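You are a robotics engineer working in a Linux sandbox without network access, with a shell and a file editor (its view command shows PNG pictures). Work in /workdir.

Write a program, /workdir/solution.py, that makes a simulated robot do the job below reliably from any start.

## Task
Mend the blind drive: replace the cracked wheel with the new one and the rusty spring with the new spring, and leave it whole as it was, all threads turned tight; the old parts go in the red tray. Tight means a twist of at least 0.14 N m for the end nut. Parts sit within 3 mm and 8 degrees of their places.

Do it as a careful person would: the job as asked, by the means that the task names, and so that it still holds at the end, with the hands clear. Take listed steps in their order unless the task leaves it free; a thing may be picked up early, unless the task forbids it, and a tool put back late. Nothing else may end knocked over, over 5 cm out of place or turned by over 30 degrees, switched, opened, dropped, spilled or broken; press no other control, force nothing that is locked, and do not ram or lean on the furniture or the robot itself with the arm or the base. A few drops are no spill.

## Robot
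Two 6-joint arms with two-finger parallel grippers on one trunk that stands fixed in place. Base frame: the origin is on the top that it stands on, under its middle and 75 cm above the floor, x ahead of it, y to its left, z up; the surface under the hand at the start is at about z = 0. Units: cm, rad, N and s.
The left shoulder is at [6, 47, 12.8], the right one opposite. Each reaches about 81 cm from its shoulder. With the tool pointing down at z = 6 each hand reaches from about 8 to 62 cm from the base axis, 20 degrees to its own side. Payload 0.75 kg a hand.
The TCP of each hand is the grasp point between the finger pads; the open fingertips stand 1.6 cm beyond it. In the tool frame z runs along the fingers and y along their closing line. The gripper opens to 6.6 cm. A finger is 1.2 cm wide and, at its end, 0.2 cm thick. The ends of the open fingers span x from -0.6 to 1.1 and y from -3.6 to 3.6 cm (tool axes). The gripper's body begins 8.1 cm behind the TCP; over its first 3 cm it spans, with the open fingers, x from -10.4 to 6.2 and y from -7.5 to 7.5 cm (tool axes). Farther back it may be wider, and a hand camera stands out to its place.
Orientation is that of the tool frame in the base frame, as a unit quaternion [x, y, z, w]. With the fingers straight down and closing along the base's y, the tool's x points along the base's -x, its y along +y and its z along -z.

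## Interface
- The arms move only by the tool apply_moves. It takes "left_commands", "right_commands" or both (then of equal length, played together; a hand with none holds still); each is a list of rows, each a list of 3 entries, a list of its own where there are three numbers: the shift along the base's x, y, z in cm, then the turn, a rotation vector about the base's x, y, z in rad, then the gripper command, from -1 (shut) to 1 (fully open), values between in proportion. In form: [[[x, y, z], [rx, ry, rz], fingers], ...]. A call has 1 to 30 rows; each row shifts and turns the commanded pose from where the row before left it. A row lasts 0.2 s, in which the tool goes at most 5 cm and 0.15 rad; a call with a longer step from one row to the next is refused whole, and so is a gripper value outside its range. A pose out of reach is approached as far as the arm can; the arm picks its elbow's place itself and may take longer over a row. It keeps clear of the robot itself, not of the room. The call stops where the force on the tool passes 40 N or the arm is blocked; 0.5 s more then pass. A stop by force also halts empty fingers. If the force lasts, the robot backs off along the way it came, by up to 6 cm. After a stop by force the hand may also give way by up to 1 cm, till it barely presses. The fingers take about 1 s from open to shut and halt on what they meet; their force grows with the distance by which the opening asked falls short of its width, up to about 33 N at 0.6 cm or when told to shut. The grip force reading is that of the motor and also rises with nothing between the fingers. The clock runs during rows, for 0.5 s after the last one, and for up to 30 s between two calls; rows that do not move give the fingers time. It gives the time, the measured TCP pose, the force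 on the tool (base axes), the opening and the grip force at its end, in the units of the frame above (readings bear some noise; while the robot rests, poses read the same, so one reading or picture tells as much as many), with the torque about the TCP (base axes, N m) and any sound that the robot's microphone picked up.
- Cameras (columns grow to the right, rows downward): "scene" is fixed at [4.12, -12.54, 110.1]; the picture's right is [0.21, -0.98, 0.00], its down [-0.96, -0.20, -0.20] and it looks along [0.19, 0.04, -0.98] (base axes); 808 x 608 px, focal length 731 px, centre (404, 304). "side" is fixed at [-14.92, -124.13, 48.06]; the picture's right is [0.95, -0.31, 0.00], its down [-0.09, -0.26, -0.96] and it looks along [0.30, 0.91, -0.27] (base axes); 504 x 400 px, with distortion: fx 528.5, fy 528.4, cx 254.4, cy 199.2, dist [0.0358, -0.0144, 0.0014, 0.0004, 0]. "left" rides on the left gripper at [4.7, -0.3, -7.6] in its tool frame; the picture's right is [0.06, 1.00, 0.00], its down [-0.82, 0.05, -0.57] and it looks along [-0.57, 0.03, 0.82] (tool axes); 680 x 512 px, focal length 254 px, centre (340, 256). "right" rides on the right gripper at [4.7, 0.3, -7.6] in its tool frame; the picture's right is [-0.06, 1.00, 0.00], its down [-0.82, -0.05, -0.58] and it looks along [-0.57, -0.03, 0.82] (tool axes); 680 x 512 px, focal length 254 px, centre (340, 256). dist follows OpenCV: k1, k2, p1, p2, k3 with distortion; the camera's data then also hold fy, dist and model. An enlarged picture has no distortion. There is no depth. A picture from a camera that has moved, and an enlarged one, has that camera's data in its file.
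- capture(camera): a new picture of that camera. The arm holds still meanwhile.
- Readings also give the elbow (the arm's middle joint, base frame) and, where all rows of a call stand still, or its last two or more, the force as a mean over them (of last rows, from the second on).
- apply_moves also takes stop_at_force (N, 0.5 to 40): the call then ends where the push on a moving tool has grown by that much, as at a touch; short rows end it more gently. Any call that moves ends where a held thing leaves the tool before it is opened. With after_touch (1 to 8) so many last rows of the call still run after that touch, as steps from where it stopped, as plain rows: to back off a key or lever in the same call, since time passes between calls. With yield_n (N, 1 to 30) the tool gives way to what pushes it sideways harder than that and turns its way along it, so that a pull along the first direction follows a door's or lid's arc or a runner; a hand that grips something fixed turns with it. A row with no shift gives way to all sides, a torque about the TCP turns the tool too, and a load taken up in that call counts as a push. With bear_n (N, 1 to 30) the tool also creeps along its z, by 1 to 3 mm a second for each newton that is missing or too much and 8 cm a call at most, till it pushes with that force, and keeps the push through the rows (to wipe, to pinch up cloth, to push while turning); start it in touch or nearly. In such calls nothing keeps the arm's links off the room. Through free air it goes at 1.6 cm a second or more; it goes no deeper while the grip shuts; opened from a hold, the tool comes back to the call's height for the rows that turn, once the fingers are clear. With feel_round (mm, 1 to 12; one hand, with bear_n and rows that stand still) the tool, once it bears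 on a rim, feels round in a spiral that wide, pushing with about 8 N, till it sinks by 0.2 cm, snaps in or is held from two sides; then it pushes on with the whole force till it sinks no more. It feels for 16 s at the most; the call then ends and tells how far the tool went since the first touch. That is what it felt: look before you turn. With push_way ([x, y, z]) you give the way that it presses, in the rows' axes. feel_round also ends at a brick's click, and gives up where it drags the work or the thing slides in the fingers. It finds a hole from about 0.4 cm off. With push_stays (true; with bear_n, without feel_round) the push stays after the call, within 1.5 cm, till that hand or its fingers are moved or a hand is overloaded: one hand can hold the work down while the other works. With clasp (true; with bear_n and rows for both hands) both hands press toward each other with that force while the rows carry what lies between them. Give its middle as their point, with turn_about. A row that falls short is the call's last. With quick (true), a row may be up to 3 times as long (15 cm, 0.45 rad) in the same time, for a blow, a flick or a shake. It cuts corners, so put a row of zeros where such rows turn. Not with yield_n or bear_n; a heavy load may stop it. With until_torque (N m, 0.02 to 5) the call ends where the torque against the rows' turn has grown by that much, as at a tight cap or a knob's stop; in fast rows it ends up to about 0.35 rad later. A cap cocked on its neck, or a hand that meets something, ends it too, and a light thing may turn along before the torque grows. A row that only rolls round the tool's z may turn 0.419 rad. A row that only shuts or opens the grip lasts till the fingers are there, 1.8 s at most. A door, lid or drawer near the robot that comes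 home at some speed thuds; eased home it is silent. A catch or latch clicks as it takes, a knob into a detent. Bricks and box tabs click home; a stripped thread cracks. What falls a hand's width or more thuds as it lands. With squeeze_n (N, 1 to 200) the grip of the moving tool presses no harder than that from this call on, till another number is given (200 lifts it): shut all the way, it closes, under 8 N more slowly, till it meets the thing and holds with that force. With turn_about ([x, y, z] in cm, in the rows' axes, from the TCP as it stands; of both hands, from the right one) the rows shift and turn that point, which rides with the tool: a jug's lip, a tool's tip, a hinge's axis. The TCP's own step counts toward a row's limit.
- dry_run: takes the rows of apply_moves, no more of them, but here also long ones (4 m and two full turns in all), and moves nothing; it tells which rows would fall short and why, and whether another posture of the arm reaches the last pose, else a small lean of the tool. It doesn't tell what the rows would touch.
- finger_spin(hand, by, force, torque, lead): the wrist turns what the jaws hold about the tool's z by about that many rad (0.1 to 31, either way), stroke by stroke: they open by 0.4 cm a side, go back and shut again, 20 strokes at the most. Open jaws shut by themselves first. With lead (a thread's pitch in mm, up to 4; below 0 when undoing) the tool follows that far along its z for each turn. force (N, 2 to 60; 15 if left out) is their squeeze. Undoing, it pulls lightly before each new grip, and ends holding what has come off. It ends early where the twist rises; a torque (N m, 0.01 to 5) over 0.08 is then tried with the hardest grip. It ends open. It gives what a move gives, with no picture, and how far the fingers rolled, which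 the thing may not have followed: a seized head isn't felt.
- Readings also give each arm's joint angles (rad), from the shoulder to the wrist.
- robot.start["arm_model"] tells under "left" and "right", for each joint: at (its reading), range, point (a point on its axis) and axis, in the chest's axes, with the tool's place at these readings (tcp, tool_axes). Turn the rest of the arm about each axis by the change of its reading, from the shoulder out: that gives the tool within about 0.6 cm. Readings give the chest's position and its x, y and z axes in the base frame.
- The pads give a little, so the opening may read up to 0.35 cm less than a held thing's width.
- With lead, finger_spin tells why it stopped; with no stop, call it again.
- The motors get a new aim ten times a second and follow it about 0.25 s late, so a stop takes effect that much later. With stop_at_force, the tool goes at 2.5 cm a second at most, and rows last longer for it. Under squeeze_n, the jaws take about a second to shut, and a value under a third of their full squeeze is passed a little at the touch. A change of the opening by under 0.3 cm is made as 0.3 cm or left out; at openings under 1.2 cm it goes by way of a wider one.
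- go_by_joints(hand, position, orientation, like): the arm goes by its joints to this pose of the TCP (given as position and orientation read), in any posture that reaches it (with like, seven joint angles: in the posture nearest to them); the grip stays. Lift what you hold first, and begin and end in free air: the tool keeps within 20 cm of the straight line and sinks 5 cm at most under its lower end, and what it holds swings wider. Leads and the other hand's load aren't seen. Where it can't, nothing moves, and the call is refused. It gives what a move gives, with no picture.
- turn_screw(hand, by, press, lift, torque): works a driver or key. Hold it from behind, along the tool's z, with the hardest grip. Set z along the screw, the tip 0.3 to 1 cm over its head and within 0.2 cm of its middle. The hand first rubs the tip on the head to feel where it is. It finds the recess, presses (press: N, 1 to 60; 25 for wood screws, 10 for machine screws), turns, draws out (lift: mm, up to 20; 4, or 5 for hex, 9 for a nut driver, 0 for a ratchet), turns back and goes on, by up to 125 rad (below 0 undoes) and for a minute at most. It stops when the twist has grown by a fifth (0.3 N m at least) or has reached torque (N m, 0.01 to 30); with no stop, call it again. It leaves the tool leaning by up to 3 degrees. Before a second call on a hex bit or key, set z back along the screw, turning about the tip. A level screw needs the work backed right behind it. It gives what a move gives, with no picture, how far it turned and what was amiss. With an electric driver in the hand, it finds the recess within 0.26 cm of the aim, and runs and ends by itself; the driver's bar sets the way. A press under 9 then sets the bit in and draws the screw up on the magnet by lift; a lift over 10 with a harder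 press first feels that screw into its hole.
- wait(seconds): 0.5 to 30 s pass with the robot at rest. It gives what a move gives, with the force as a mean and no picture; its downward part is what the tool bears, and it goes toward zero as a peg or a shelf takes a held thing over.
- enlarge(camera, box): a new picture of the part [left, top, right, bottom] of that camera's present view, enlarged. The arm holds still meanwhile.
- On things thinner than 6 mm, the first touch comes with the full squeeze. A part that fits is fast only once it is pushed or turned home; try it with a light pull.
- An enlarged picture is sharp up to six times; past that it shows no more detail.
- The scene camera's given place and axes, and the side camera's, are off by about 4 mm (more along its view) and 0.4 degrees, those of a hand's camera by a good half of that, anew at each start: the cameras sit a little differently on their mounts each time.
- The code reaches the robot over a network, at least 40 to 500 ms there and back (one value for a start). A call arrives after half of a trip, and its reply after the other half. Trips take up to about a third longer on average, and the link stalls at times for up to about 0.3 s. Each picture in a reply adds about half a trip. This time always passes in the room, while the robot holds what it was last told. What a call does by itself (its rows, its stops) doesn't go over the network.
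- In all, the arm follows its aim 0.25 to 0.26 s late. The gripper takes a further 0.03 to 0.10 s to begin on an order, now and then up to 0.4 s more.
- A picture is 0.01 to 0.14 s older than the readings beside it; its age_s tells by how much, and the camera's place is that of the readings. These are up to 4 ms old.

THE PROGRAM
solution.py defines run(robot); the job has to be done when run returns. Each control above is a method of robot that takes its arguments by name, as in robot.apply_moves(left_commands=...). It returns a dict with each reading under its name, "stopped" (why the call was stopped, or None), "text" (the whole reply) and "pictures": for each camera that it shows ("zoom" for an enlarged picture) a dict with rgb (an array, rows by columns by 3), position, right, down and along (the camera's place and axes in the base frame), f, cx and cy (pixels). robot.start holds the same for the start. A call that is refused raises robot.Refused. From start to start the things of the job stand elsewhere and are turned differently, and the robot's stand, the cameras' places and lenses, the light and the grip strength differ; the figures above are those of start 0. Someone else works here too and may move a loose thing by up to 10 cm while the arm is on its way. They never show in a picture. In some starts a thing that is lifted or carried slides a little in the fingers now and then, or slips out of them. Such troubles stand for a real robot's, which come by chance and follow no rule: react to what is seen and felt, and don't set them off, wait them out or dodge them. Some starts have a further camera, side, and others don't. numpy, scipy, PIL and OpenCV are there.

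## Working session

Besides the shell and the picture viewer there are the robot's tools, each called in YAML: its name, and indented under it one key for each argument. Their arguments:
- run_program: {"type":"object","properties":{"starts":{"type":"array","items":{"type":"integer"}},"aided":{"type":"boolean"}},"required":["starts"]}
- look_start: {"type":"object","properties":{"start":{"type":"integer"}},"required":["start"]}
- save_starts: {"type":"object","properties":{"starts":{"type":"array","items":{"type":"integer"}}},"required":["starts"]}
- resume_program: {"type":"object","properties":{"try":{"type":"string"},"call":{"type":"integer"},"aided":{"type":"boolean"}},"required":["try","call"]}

Start 0 reads:
time_s: 0.0
left_position: [37.95, 36.64, 23.38]
left_orientation: [0.001, 1.0, 0.004, -0.009]
left_wrist_force: [-0.2, 0.0, 0.3]
left_wrist_torque: [-0.02, 0.02, 0.0]
left_opening: 6.6
left_gripper_force: 0.0
left_joint angles: [0.314, -0.065, 0.0, 1.627, 0.0, 1.6, 0.312]
left_elbow: [9.78, 45.8, 43.09]
right_position: [39.52, -46.98, 20.26]
right_orientation: [-0.003, 1.0, 0.0, -0.009]
right_wrist_force: [0.5, 0.7, 0.8]
right_wrist_torque: [-0.04, -0.01, -0.01]
right_opening: 6.6
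right_gripper_force: 0.0
right_joint angles: [0.0, -0.065, 0.0, 1.733, 0.0, 1.492, -0.005]
right_elbow: [10.01, -46.98, 43.1]
chest position: [0.0, -0.01, 12.8]
chest axes: [[1.0, 0.0, 0.0], [0.0, 1.0, 0.0], [0.0, 0.0, 1.0]]
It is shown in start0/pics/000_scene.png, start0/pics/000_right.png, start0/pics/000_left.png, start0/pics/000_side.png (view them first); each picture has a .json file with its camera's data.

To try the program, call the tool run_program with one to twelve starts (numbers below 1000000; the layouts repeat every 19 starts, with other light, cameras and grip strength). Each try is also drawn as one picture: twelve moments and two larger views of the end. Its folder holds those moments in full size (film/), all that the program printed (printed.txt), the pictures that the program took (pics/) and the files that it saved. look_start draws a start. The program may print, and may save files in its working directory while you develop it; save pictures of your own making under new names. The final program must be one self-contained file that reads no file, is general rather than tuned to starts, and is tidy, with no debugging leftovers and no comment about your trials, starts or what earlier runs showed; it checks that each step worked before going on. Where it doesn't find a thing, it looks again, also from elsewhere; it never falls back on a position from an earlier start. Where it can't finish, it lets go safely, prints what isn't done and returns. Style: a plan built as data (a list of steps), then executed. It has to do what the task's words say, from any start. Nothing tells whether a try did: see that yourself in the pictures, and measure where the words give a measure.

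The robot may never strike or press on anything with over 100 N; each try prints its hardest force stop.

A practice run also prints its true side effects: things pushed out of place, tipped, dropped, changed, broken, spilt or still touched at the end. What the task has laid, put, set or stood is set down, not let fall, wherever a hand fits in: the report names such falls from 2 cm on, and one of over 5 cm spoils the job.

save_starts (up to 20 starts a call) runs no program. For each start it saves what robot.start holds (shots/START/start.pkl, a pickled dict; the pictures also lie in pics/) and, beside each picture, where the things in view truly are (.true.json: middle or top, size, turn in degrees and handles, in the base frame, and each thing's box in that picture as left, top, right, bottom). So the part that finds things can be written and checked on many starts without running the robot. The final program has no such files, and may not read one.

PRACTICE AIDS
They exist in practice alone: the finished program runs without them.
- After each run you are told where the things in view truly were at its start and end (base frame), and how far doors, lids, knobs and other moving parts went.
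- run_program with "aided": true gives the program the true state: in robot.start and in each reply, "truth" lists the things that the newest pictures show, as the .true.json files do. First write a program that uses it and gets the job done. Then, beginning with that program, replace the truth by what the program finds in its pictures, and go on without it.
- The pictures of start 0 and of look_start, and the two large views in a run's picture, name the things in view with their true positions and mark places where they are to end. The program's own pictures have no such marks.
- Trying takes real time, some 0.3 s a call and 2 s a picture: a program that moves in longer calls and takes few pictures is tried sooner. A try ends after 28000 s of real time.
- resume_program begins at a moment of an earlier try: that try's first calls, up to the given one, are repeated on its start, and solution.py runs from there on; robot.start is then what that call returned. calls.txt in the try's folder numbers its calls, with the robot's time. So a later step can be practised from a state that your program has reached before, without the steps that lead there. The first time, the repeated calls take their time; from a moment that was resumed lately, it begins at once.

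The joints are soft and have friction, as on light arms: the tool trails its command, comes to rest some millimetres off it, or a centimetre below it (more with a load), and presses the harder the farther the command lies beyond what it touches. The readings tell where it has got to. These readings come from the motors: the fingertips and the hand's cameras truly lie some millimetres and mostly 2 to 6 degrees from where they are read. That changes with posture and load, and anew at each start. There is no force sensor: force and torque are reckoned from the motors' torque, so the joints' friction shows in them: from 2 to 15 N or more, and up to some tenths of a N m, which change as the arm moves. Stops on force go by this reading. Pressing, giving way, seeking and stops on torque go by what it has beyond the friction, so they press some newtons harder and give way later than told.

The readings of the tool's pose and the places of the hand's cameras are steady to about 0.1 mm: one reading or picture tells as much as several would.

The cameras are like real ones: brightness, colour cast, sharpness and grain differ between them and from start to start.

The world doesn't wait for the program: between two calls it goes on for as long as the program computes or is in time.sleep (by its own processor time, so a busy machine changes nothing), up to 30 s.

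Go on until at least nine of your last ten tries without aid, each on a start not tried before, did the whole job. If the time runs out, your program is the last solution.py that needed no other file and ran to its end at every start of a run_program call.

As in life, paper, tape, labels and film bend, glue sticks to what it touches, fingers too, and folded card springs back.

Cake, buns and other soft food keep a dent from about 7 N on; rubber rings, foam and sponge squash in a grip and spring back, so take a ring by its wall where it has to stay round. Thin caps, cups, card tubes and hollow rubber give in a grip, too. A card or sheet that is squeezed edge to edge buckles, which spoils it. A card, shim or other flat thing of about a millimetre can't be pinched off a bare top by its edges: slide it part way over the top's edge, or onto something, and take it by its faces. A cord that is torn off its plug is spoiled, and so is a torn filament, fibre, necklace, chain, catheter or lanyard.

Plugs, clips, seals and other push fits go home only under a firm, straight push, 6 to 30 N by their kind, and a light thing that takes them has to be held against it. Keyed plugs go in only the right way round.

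```bash
cd /workdir; ls -laR . | head -50; cat start0/pics/*.json | head -100; nproc; free -g; python3 -V
```

```text
.:
total 16
drwxr-xr-x  4 agent agent 4096 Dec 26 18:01 .
drwxr-xr-x 22 root  root  4096 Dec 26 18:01 ..
drwxr-xr-x  2 agent agent 4096 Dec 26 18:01 pics
drwxr-xr-x  3 agent agent 4096 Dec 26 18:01 start0

./pics:
total 8
drwxr-xr-x 2 agent agent 4096 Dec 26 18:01 .
drwxr-xr-x 4 agent agent 4096 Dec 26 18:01 ..

./start0:
total 12
drwxr-xr-x 3 agent agent 4096 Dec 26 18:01 .
drwxr-xr-x 4 agent agent 4096 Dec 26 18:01 ..
drwxr-xr-x 2 agent agent 4096 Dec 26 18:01 pics

./start0/pics:
total 1772
drwxr-xr-x 2 agent agent   4096 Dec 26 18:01 .
drwxr-xr-x 3 agent agent   4096 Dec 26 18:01 ..
-rw-r--r-- 1 agent agent    192 Jan  1  1970 000_left.json
-rw-r--r-- 1 agent agent 456599 Jan  1  1970 000_left.png
-rw-r--r-- 1 agent agent    197 Jan  1  1970 000_right.json
-rw-r--r-- 1 agent agent 407005 Jan  1  1970 000_right.png
-rw-r--r-- 1 agent agent    194 Jan  1  1970 000_scene.json
-rw-r--r-- 1 agent agent 597207 Jan  1  1970 000_scene.png
-rw-r--r-- 1 agent agent    276 Jan  1  1970 000_side.json
-rw-r--r-- 1 agent agent 319982 Jan  1  1970 000_side.png
{"position": [33.34, 36.37, 31.09], "right": [-0.06, 0.9982, 0.0063], "down": [0.8278, 0.0462, 0.5592], "along": [0.5579, 0.0388, -0.829], "f": 254.0, "cx": 340.0, "cy": 256.0, "age_s": 0.035}{"position": [34.94, -46.75, 27.81], "right": [0.0528, 0.9986, -0.0028], "down": [0.8266, -0.0421, 0.5612], "along": [0.5602, -0.0319, -0.8277], "f": 254.0, "cx": 340.0, "cy": 256.0, "age_s": 0.02}{"position": [4.12, -12.54, 110.1], "right": [0.2088, -0.978, 0.0], "down": [-0.9583, -0.2046, -0.1993], "along": [0.1949, 0.0416, -0.9799], "f": 731.0, "cx": 404.0, "cy": 304.0, "age_s": 0.041}{"position": [-14.92, -124.13, 48.06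], "right": [0.9502, -0.3117, 0.0], "down": [-0.0856, -0.2609, -0.9616], "along": [0.2997, 0.9137, -0.2746], "f": 528.5, "cx": 254.4, "cy": 199.2, "fy": 528.4, "dist": [0.0358, -0.0144, 0.0014, 0.0004, 0], "model": "radial", "age_s": 0.045}2
               total        used        free      shared  buff/cache   available
Mem:               3           0           3           0           0           3
Swap:              0           0           0
Python 3.13.15
```

View /workdir/start0/pics/000_scene.png

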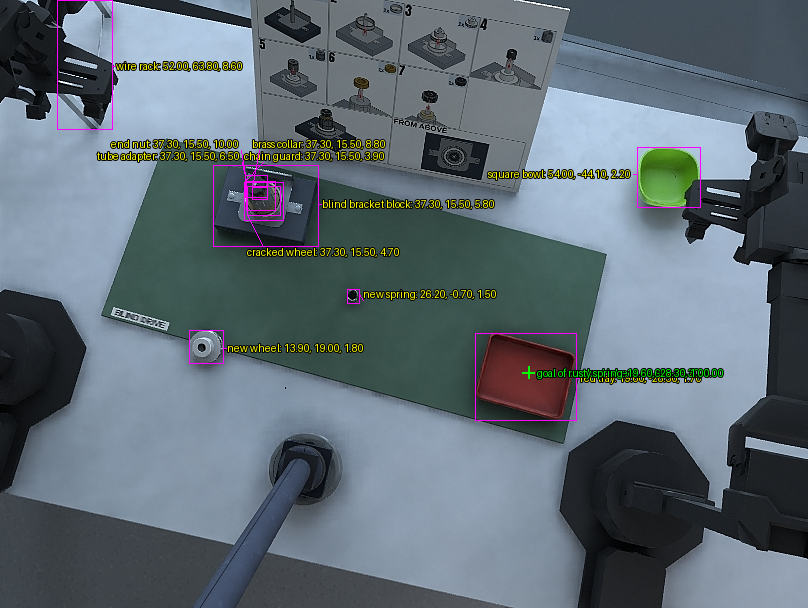

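View /workdir/start0/pics/000_right.png

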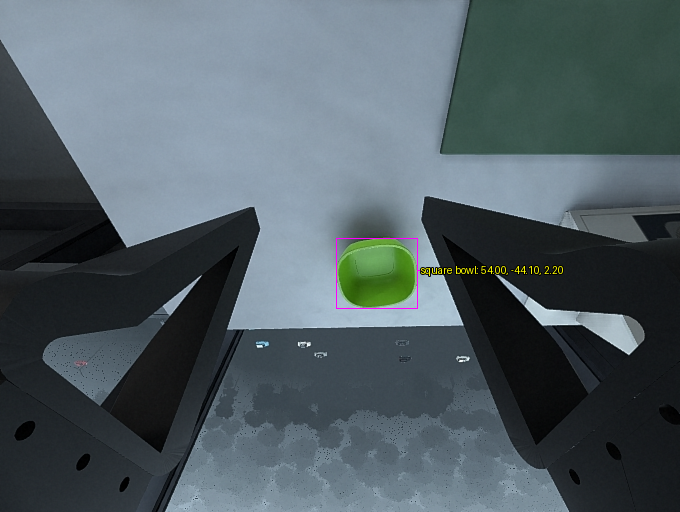

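View /workdir/start0/pics/000_left.png

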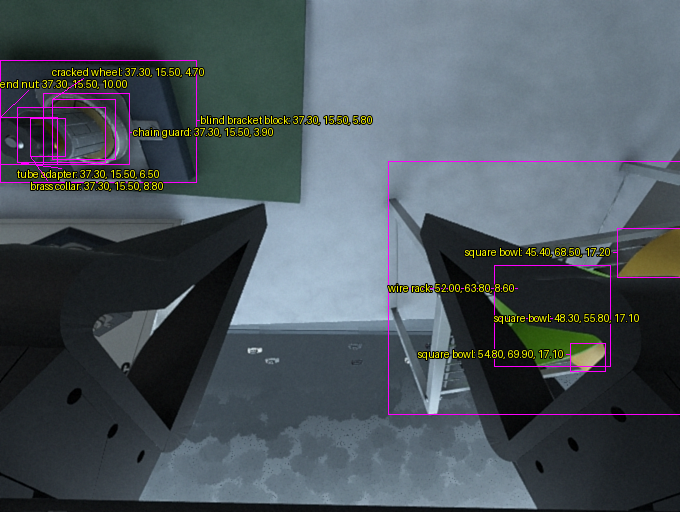

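View /workdir/start0/pics/000_side.png

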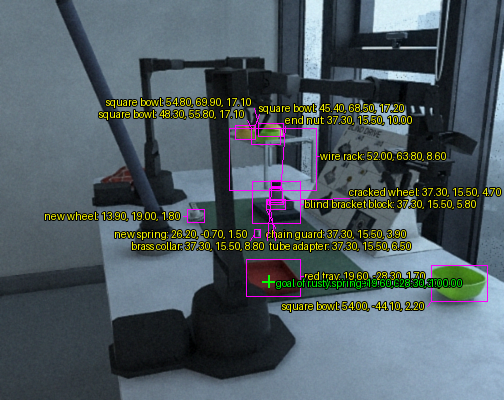

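save_starts:
  starts: [0,1,2,3,4,5,6,7,8,9,10,11,12,13,14,15,16,17,18]

```text
shots/0: start.pkl, pics/000_scene.true.json, pics/000_right.true.json, pics/000_left.true.json, pics/000_side.true.json
shots/1: start.pkl, pics/000_scene.true.json, pics/000_right.true.json, pics/000_left.true.json, pics/000_side.true.json
shots/2: start.pkl, pics/000_scene.true.json, pics/000_right.true.json, pics/000_left.true.json, pics/000_side.true.json
shots/3: start.pkl, pics/000_scene.true.json, pics/000_right.true.json, pics/000_left.true.json, pics/000_side.true.json
shots/4: start.pkl, pics/000_scene.true.json, pics/000_right.true.json, pics/000_left.true.json, pics/000_side.true.json
shots/5: start.pkl, pics/000_scene.true.json, pics/000_right.true.json, pics/000_left.true.json, pics/000_side.true.json
shots/6: start.pkl, pics/000_scene.true.json, pics/000_right.true.json, pics/000_left.true.json, pics/000_side.true.json
shots/7: start.pkl, pics/000_scene.true.json, pics/000_right.true.json, pics/000_left.true.json, pics/000_side.true.json
shots/8: start.pkl, pics/000_scene.true.json, pics/000_right.true.json, pics/000_left.true.json, pics/000_side.true.json
shots/9: start.pkl, pics/000_scene.true.json, pics/000_right.true.json, pics/000_left.true.json, pics/000_side.true.json
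shots/10: start.pkl, pics/000_scene.true.json, pics/000_right.true.json, pics/000_left.true.json, pics/000_side.true.json
shots/11: start.pkl, pics/000_scene.true.json, pics/000_right.true.json, pics/000_left.true.json, pics/000_side.true.json
shots/12: start.pkl, pics/000_scene.true.json, pics/000_right.true.json, pics/000_left.true.json, pics/000_side.true.json
shots/13: start.pkl, pics/000_scene.true.json, pics/000_right.true.json, pics/000_left.true.json, pics/000_side.true.json
shots/14: start.pkl, pics/000_scene.true.json, pics/000_right.true.json, pics/000_left.true.json, pics/000_side.true.json
shots/15: start.pkl, pics/000_scene.true.json, pics/000_right.true.json, pics/000_left.true.json, pics/000_side.true.json
shots/16: start.pkl, pics/000_scene.true.json, pics/000_right.true.json, pics/000_left.true.json, pics/000_side.true.json
shots/17: start.pkl, pics/000_scene.true.json, pics/000_right.true.json, pics/000_left.true.json, pics/000_side.true.json
shots/18: start.pkl, pics/000_scene.true.json, pics/000_right.true.json, pics/000_left.true.json, pics/000_side.true.json
```

```bash
cd /workdir; ls -R shots/0; cat shots/0/pics/000_scene.true.json; echo; python3 -c "
import pickle
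s=pickle.load(open('shots/0/start.pkl','rb'))
for k,v in s.items():
    if k=='pictures':
        for c,p in v.items(): print(c,{a:(b if a!='rgb' else b.shape) for a,b in p.items()})
    else: print(k,v)
"
```

```text
shots/0:
pics
start.pkl

shots/0/pics:
000_left.json
000_left.png
000_left.true.json
000_right.json
000_right.png
000_right.true.json
000_scene.json
000_scene.png
000_scene.true.json
000_side.json
000_side.png
000_side.true.json
{"time_s": 0.0, "things": [{"name": "blind bracket block", "centre": [37.3, 15.5, 5.8], "size": [14.0, 10.0, 10.3], "yaw": -89.0, "tilt": 0, "foot_top_z": [0.6, 10.9], "box": [213, 165, 318, 246]}, {"name": "chain guard", "centre": [37.3, 15.5, 3.9], "size": [5.7, 5.7, 1.5], "yaw": -89.0, "tilt": 0, "foot_top_z": [3.1, 4.6], "box": [244, 182, 283, 220]}, {"name": "new wheel", "centre": [13.9, 19.0, 1.8], "size": [4.8, 4.8, 2.6], "yaw": -159.0, "tilt": 14, "foot_top_z": [-0.2, 3.8], "box": [189, 330, 223, 363]}, {"name": "new spring", "centre": [26.2, -0.7, 1.5], "size": [1.8, 1.8, 1.8], "yaw": 13.0, "tilt": 0, "foot_top_z": [0.6, 2.4], "box": [347, 289, 359, 303]}, {"name": "tube adapter", "centre": [37.3, 15.5, 6.5], "size": [3.6, 3.6, 3.6], "yaw": -89.0, "tilt": 0, "foot_top_z": [4.8, 8.3], "box": [246, 181, 275, 210]}, {"name": "brass collar", "centre": [37.3, 15.5, 8.8], "size": [2.6, 2.6, 0.9], "yaw": -89.0, "tilt": 0, "foot_top_z": [8.3, 9.2], "box": [252, 187, 267, 199]}, {"name": "end nut", "centre": [37.3, 15.5, 10.0], "size": [2.9, 2.9, 1.4], "yaw": -89.0, "tilt": 0, "foot_top_z": [9.3, 10.7], "box": [245, 175, 267, 197]}, {"name": "cracked wheel", "centre": [37.3, 15.5, 4.7], "size": [4.8, 4.8, 2.6], "yaw": -89.0, "tilt": 0, "foot_top_z": [3.4, 6.0], "box": [247, 186, 280, 215]}, {"name": "red tray", "top": [19.6, -28.3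, 1.0], "size": [12.2, 9.2], "yaw": -93.0}, {"name": "square bowl", "centre": [48.3, 55.8, 17.1], "size": [9.4, 9.4, 4.4], "yaw": -68.0, "tilt": 0, "foot_top_z": [14.9, 19.3]}, {"name": "square bowl", "centre": [54.0, -44.1, 2.2], "size": [9.4, 9.4, 4.4], "yaw": -82.0, "tilt": 0, "foot_top_z": [0.0, 4.4], "box": [637, 147, 700, 207]}, {"name": "wire rack", "centre": [52.0, 63.8, 8.6], "size": [33.0, 21.1, 17.1], "yaw": -80.0, "tilt": 0, "foot_top_z": [0.0, 17.1], "box": [57, 0, 112, 129]}, {"name": "square bowl", "centre": [45.4, 68.5, 17.2], "size": [9.4, 9.4, 4.4], "yaw": -86.0, "tilt": 179, "foot_top_z": [14.9, 19.5]}, {"name": "red tray", "centre": [19.6, -28.3, 1.7], "size": [13.0, 10.0, 2.2], "yaw": -93.0, "tilt": 0, "foot_top_z": [0.6, 2.8], "box": [475, 333, 576, 420]}, {"name": "square bowl", "centre": [54.8, 69.9, 17.1], "size": [9.4, 9.4, 4.4], "yaw": -71.0, "tilt": 180, "foot_top_z": [14.9, 19.3]}]}
stopped None
text time_s: 0.0
left_position: [37.95, 36.64, 23.38]
left_orientation: [0.001, 1.0, 0.004, -0.009]
left_wrist_force: [-0.2, 0.0, 0.3]
left_wrist_torque: [-0.02, 0.02, 0.0]
left_opening: 6.6
left_gripper_force: 0.0
left_joint angles: [0.314, -0.065, 0.0, 1.627, 0.0, 1.6, 0.312]
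left_elbow: [9.78, 45.8, 43.09]
right_position: [39.52, -46.98, 20.26]
right_orientation: [-0.003, 1.0, 0.0, -0.009]
right_wrist_force: [0.5, 0.7, 0.8]
right_wrist_torque: [-0.04, -0.01, -0.01]
right_opening: 6.6
right_gripper_force: 0.0
right_joint angles: [0.0, -0.065, 0.0, 1.733, 0.0, 1.492, -0.005]
right_elbow: [10.01, -46.98, 43.1]
chest position: [0.0, -0.01, 12.8]
chest axes: [[1.0, 0.0, 0.0], [0.0, 1.0, 0.0], [0.0, 0.0, 1.0]]
time_s 0.0
left_position [37.95, 36.64, 23.38]
left_orientation [0.001, 1.0, 0.004, -0.009]
left_wrist_force [-0.2, 0.0, 0.3]
left_wrist_torque [-0.02, 0.02, 0.0]
left_opening 6.6
left_gripper_force 0.0
left_joint angles [0.314, -0.065, 0.0, 1.627, 0.0, 1.6, 0.312]
left_elbow [9.78, 45.8, 43.09]
right_position [39.52, -46.98, 20.26]
right_orientation [-0.003, 1.0, 0.0, -0.009]
right_wrist_force [0.5, 0.7, 0.8]
right_wrist_torque [-0.04, -0.01, -0.01]
right_opening 6.6
right_gripper_force 0.0
right_joint angles [0.0, -0.065, 0.0, 1.733, 0.0, 1.492, -0.005]
right_elbow [10.01, -46.98, 43.1]
chest position [0.0, -0.01, 12.8]
chest axes [[1.0, 0.0, 0.0], [0.0, 1.0, 0.0], [0.0, 0.0, 1.0]]
scene {'position': array([  4.12, -12.54, 110.1 ]), 'right': array([ 0.2088, -0.978 ,  0.    ]), 'down': array([-0.9583, -0.2046, -0.1993]), 'along': array([ 0.1949,  0.0416, -0.9799]), 'f': 731.0, 'cx': 404.0, 'cy': 304.0, 'age_s': 0.041, 'rgb': (608, 808, 3)}
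right {'position': array([ 34.94, -46.75,  27.81]), 'right': array([ 0.0528,  0.9986, -0.0028]), 'down': array([ 0.8266, -0.0421,  0.5612]), 'along': array([ 0.5602, -0.0319, -0.8277]), 'f': 254.0, 'cx': 340.0, 'cy': 256.0, 'age_s': 0.02, 'rgb': (512, 680, 3)}
left {'position': array([33.34, 36.37, 31.09]), 'right': array([-0.06  ,  0.9982,  0.0063]), 'down': array([0.8278, 0.0462, 0.5592]), 'along': array([ 0.5579,  0.0388, -0.829 ]), 'f': 254.0, 'cx': 340.0, 'cy': 256.0, 'age_s': 0.035, 'rgb': (512, 680, 3)}
side {'position': array([ -14.92, -124.13,   48.06]), 'right': array([ 0.9502, -0.3117,  0.    ]), 'down': array([-0.0856, -0.2609, -0.9616]), 'along': array([ 0.2997,  0.9137, -0.2746]), 'f': 528.5, 'cx': 254.4, 'cy': 199.2, 'fy': 528.4, 'dist': array([ 0.0358, -0.0144,  0.0014,  0.0004,  0.    ]), 'model': 'radial', 'age_s': 0.045, 'rgb': (400, 504, 3)}
arm_model {'left': {'at': [0.31364, -0.06388, 0.0, 1.62717, -0.00017, 1.59977, 0.31172], 'range': [[-3.05433, 3.05433], [-1.81514, 1.22173], [0.0, 0.0], [0.03491, 3.10669], [-3.05433, 3.05433], [-1.8326, 2.19911], [-3.05433, 3.05433]], 'point': [[6.0, 47.0, -4.8], [6.0, 47.0, 0.0], [6.0, 47.0, 0.0], [9.83, 45.76, 30.32], [28.85, 39.59, 30.47], [38.36, 36.5, 30.55], [38.15, 36.57, 20.08]], 'axis': [[0.0, 0.0, -1.0], [0.3086, 0.9512, 0.0], [0.0, 0.0, 0.0], [0.3086, 0.9512, 0.0], [-0.9512, 0.3086, -0.0075], [0.3086, 0.9512, 0.0001], [0.0204, -0.0068, 0.9998]], 'slides': [False, False, False, False, False, False, False], 'tcp': [37.96, 36.64, 10.58], 'tool_axes': [[-0.9998, 0.0012, 0.0196], [0.0013, 1.0, 0.0068], [-0.0196, 0.0068, -0.9998]]}, 'right': {'at': [0.00087, -0.0651, 0.0, 1.73241, -0.00017, 1.49191, -0.00559], 'range': [[-3.05433, 3.05433], [-1.81514, 1.22173], [0.0, 0.0], [0.03491, 3.10669], [-3.05433, 3.05433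], [-1.8326, 2.19911], [-3.05433, 3.05433]], 'point': [[6.0, -47.0, -4.8], [6.0, -47.0, 0.0], [6.0, -47.0, 0.0], [9.99, -47.0, 30.33], [29.9, -46.98, 28.4], [39.85, -46.97, 27.44], [39.67, -46.97, 16.97]], 'axis': [[0.0, 0.0, 1.0], [-0.0009, 1.0, 0.0], [0.0, 0.0, 0.0], [-0.0009, 1.0, 0.0], [0.9954, 0.0009, -0.0963], [-0.0009, 1.0, -0.0002], [-0.0176, -0.0002, -0.9998]], 'slides': [False, False, False, False, False, False, False], 'tcp': [39.51, -46.97, 7.47], 'tool_axes': [[-0.9998, -0.0056, 0.0168], [-0.0056, 1.0, -0.0001], [-0.0168, -0.0002, -0.9999]]}}
```

```bash
cd /workdir; mkdir -p tmp; python3 -c "
import pickle,numpy as np
from PIL import Image
for g,rng in enumerate([range(0,6),range(6,12),range(12,19)]):
    ims=[pickle.load(open(f'shots/{i}/start.pkl','rb'))['pictures']['scene']['rgb'] for i in rng]
    print([im.shape for im in ims])
    W=Image.new('RGB',(808*3,608*((len(ims)+2)//3)))
    for k,im in enumerate(ims): W.paste(Image.fromarray(im),(808*(k%3),608*(k//3)))
    W.save(f'tmp/m{g}.png')
"
```

```text
[(608, 808, 3), (608, 808, 3), (608, 808, 3), (608, 808, 3), (608, 808, 3), (608, 808, 3)]
[(608, 808, 3), (608, 808, 3), (608, 808, 3), (608, 808, 3), (608, 808, 3), (608, 808, 3)]
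[(608, 808, 3), (608, 808, 3), (608, 808, 3), (608, 808, 3), (608, 808, 3), (608, 808, 3), (608, 808, 3)]
```

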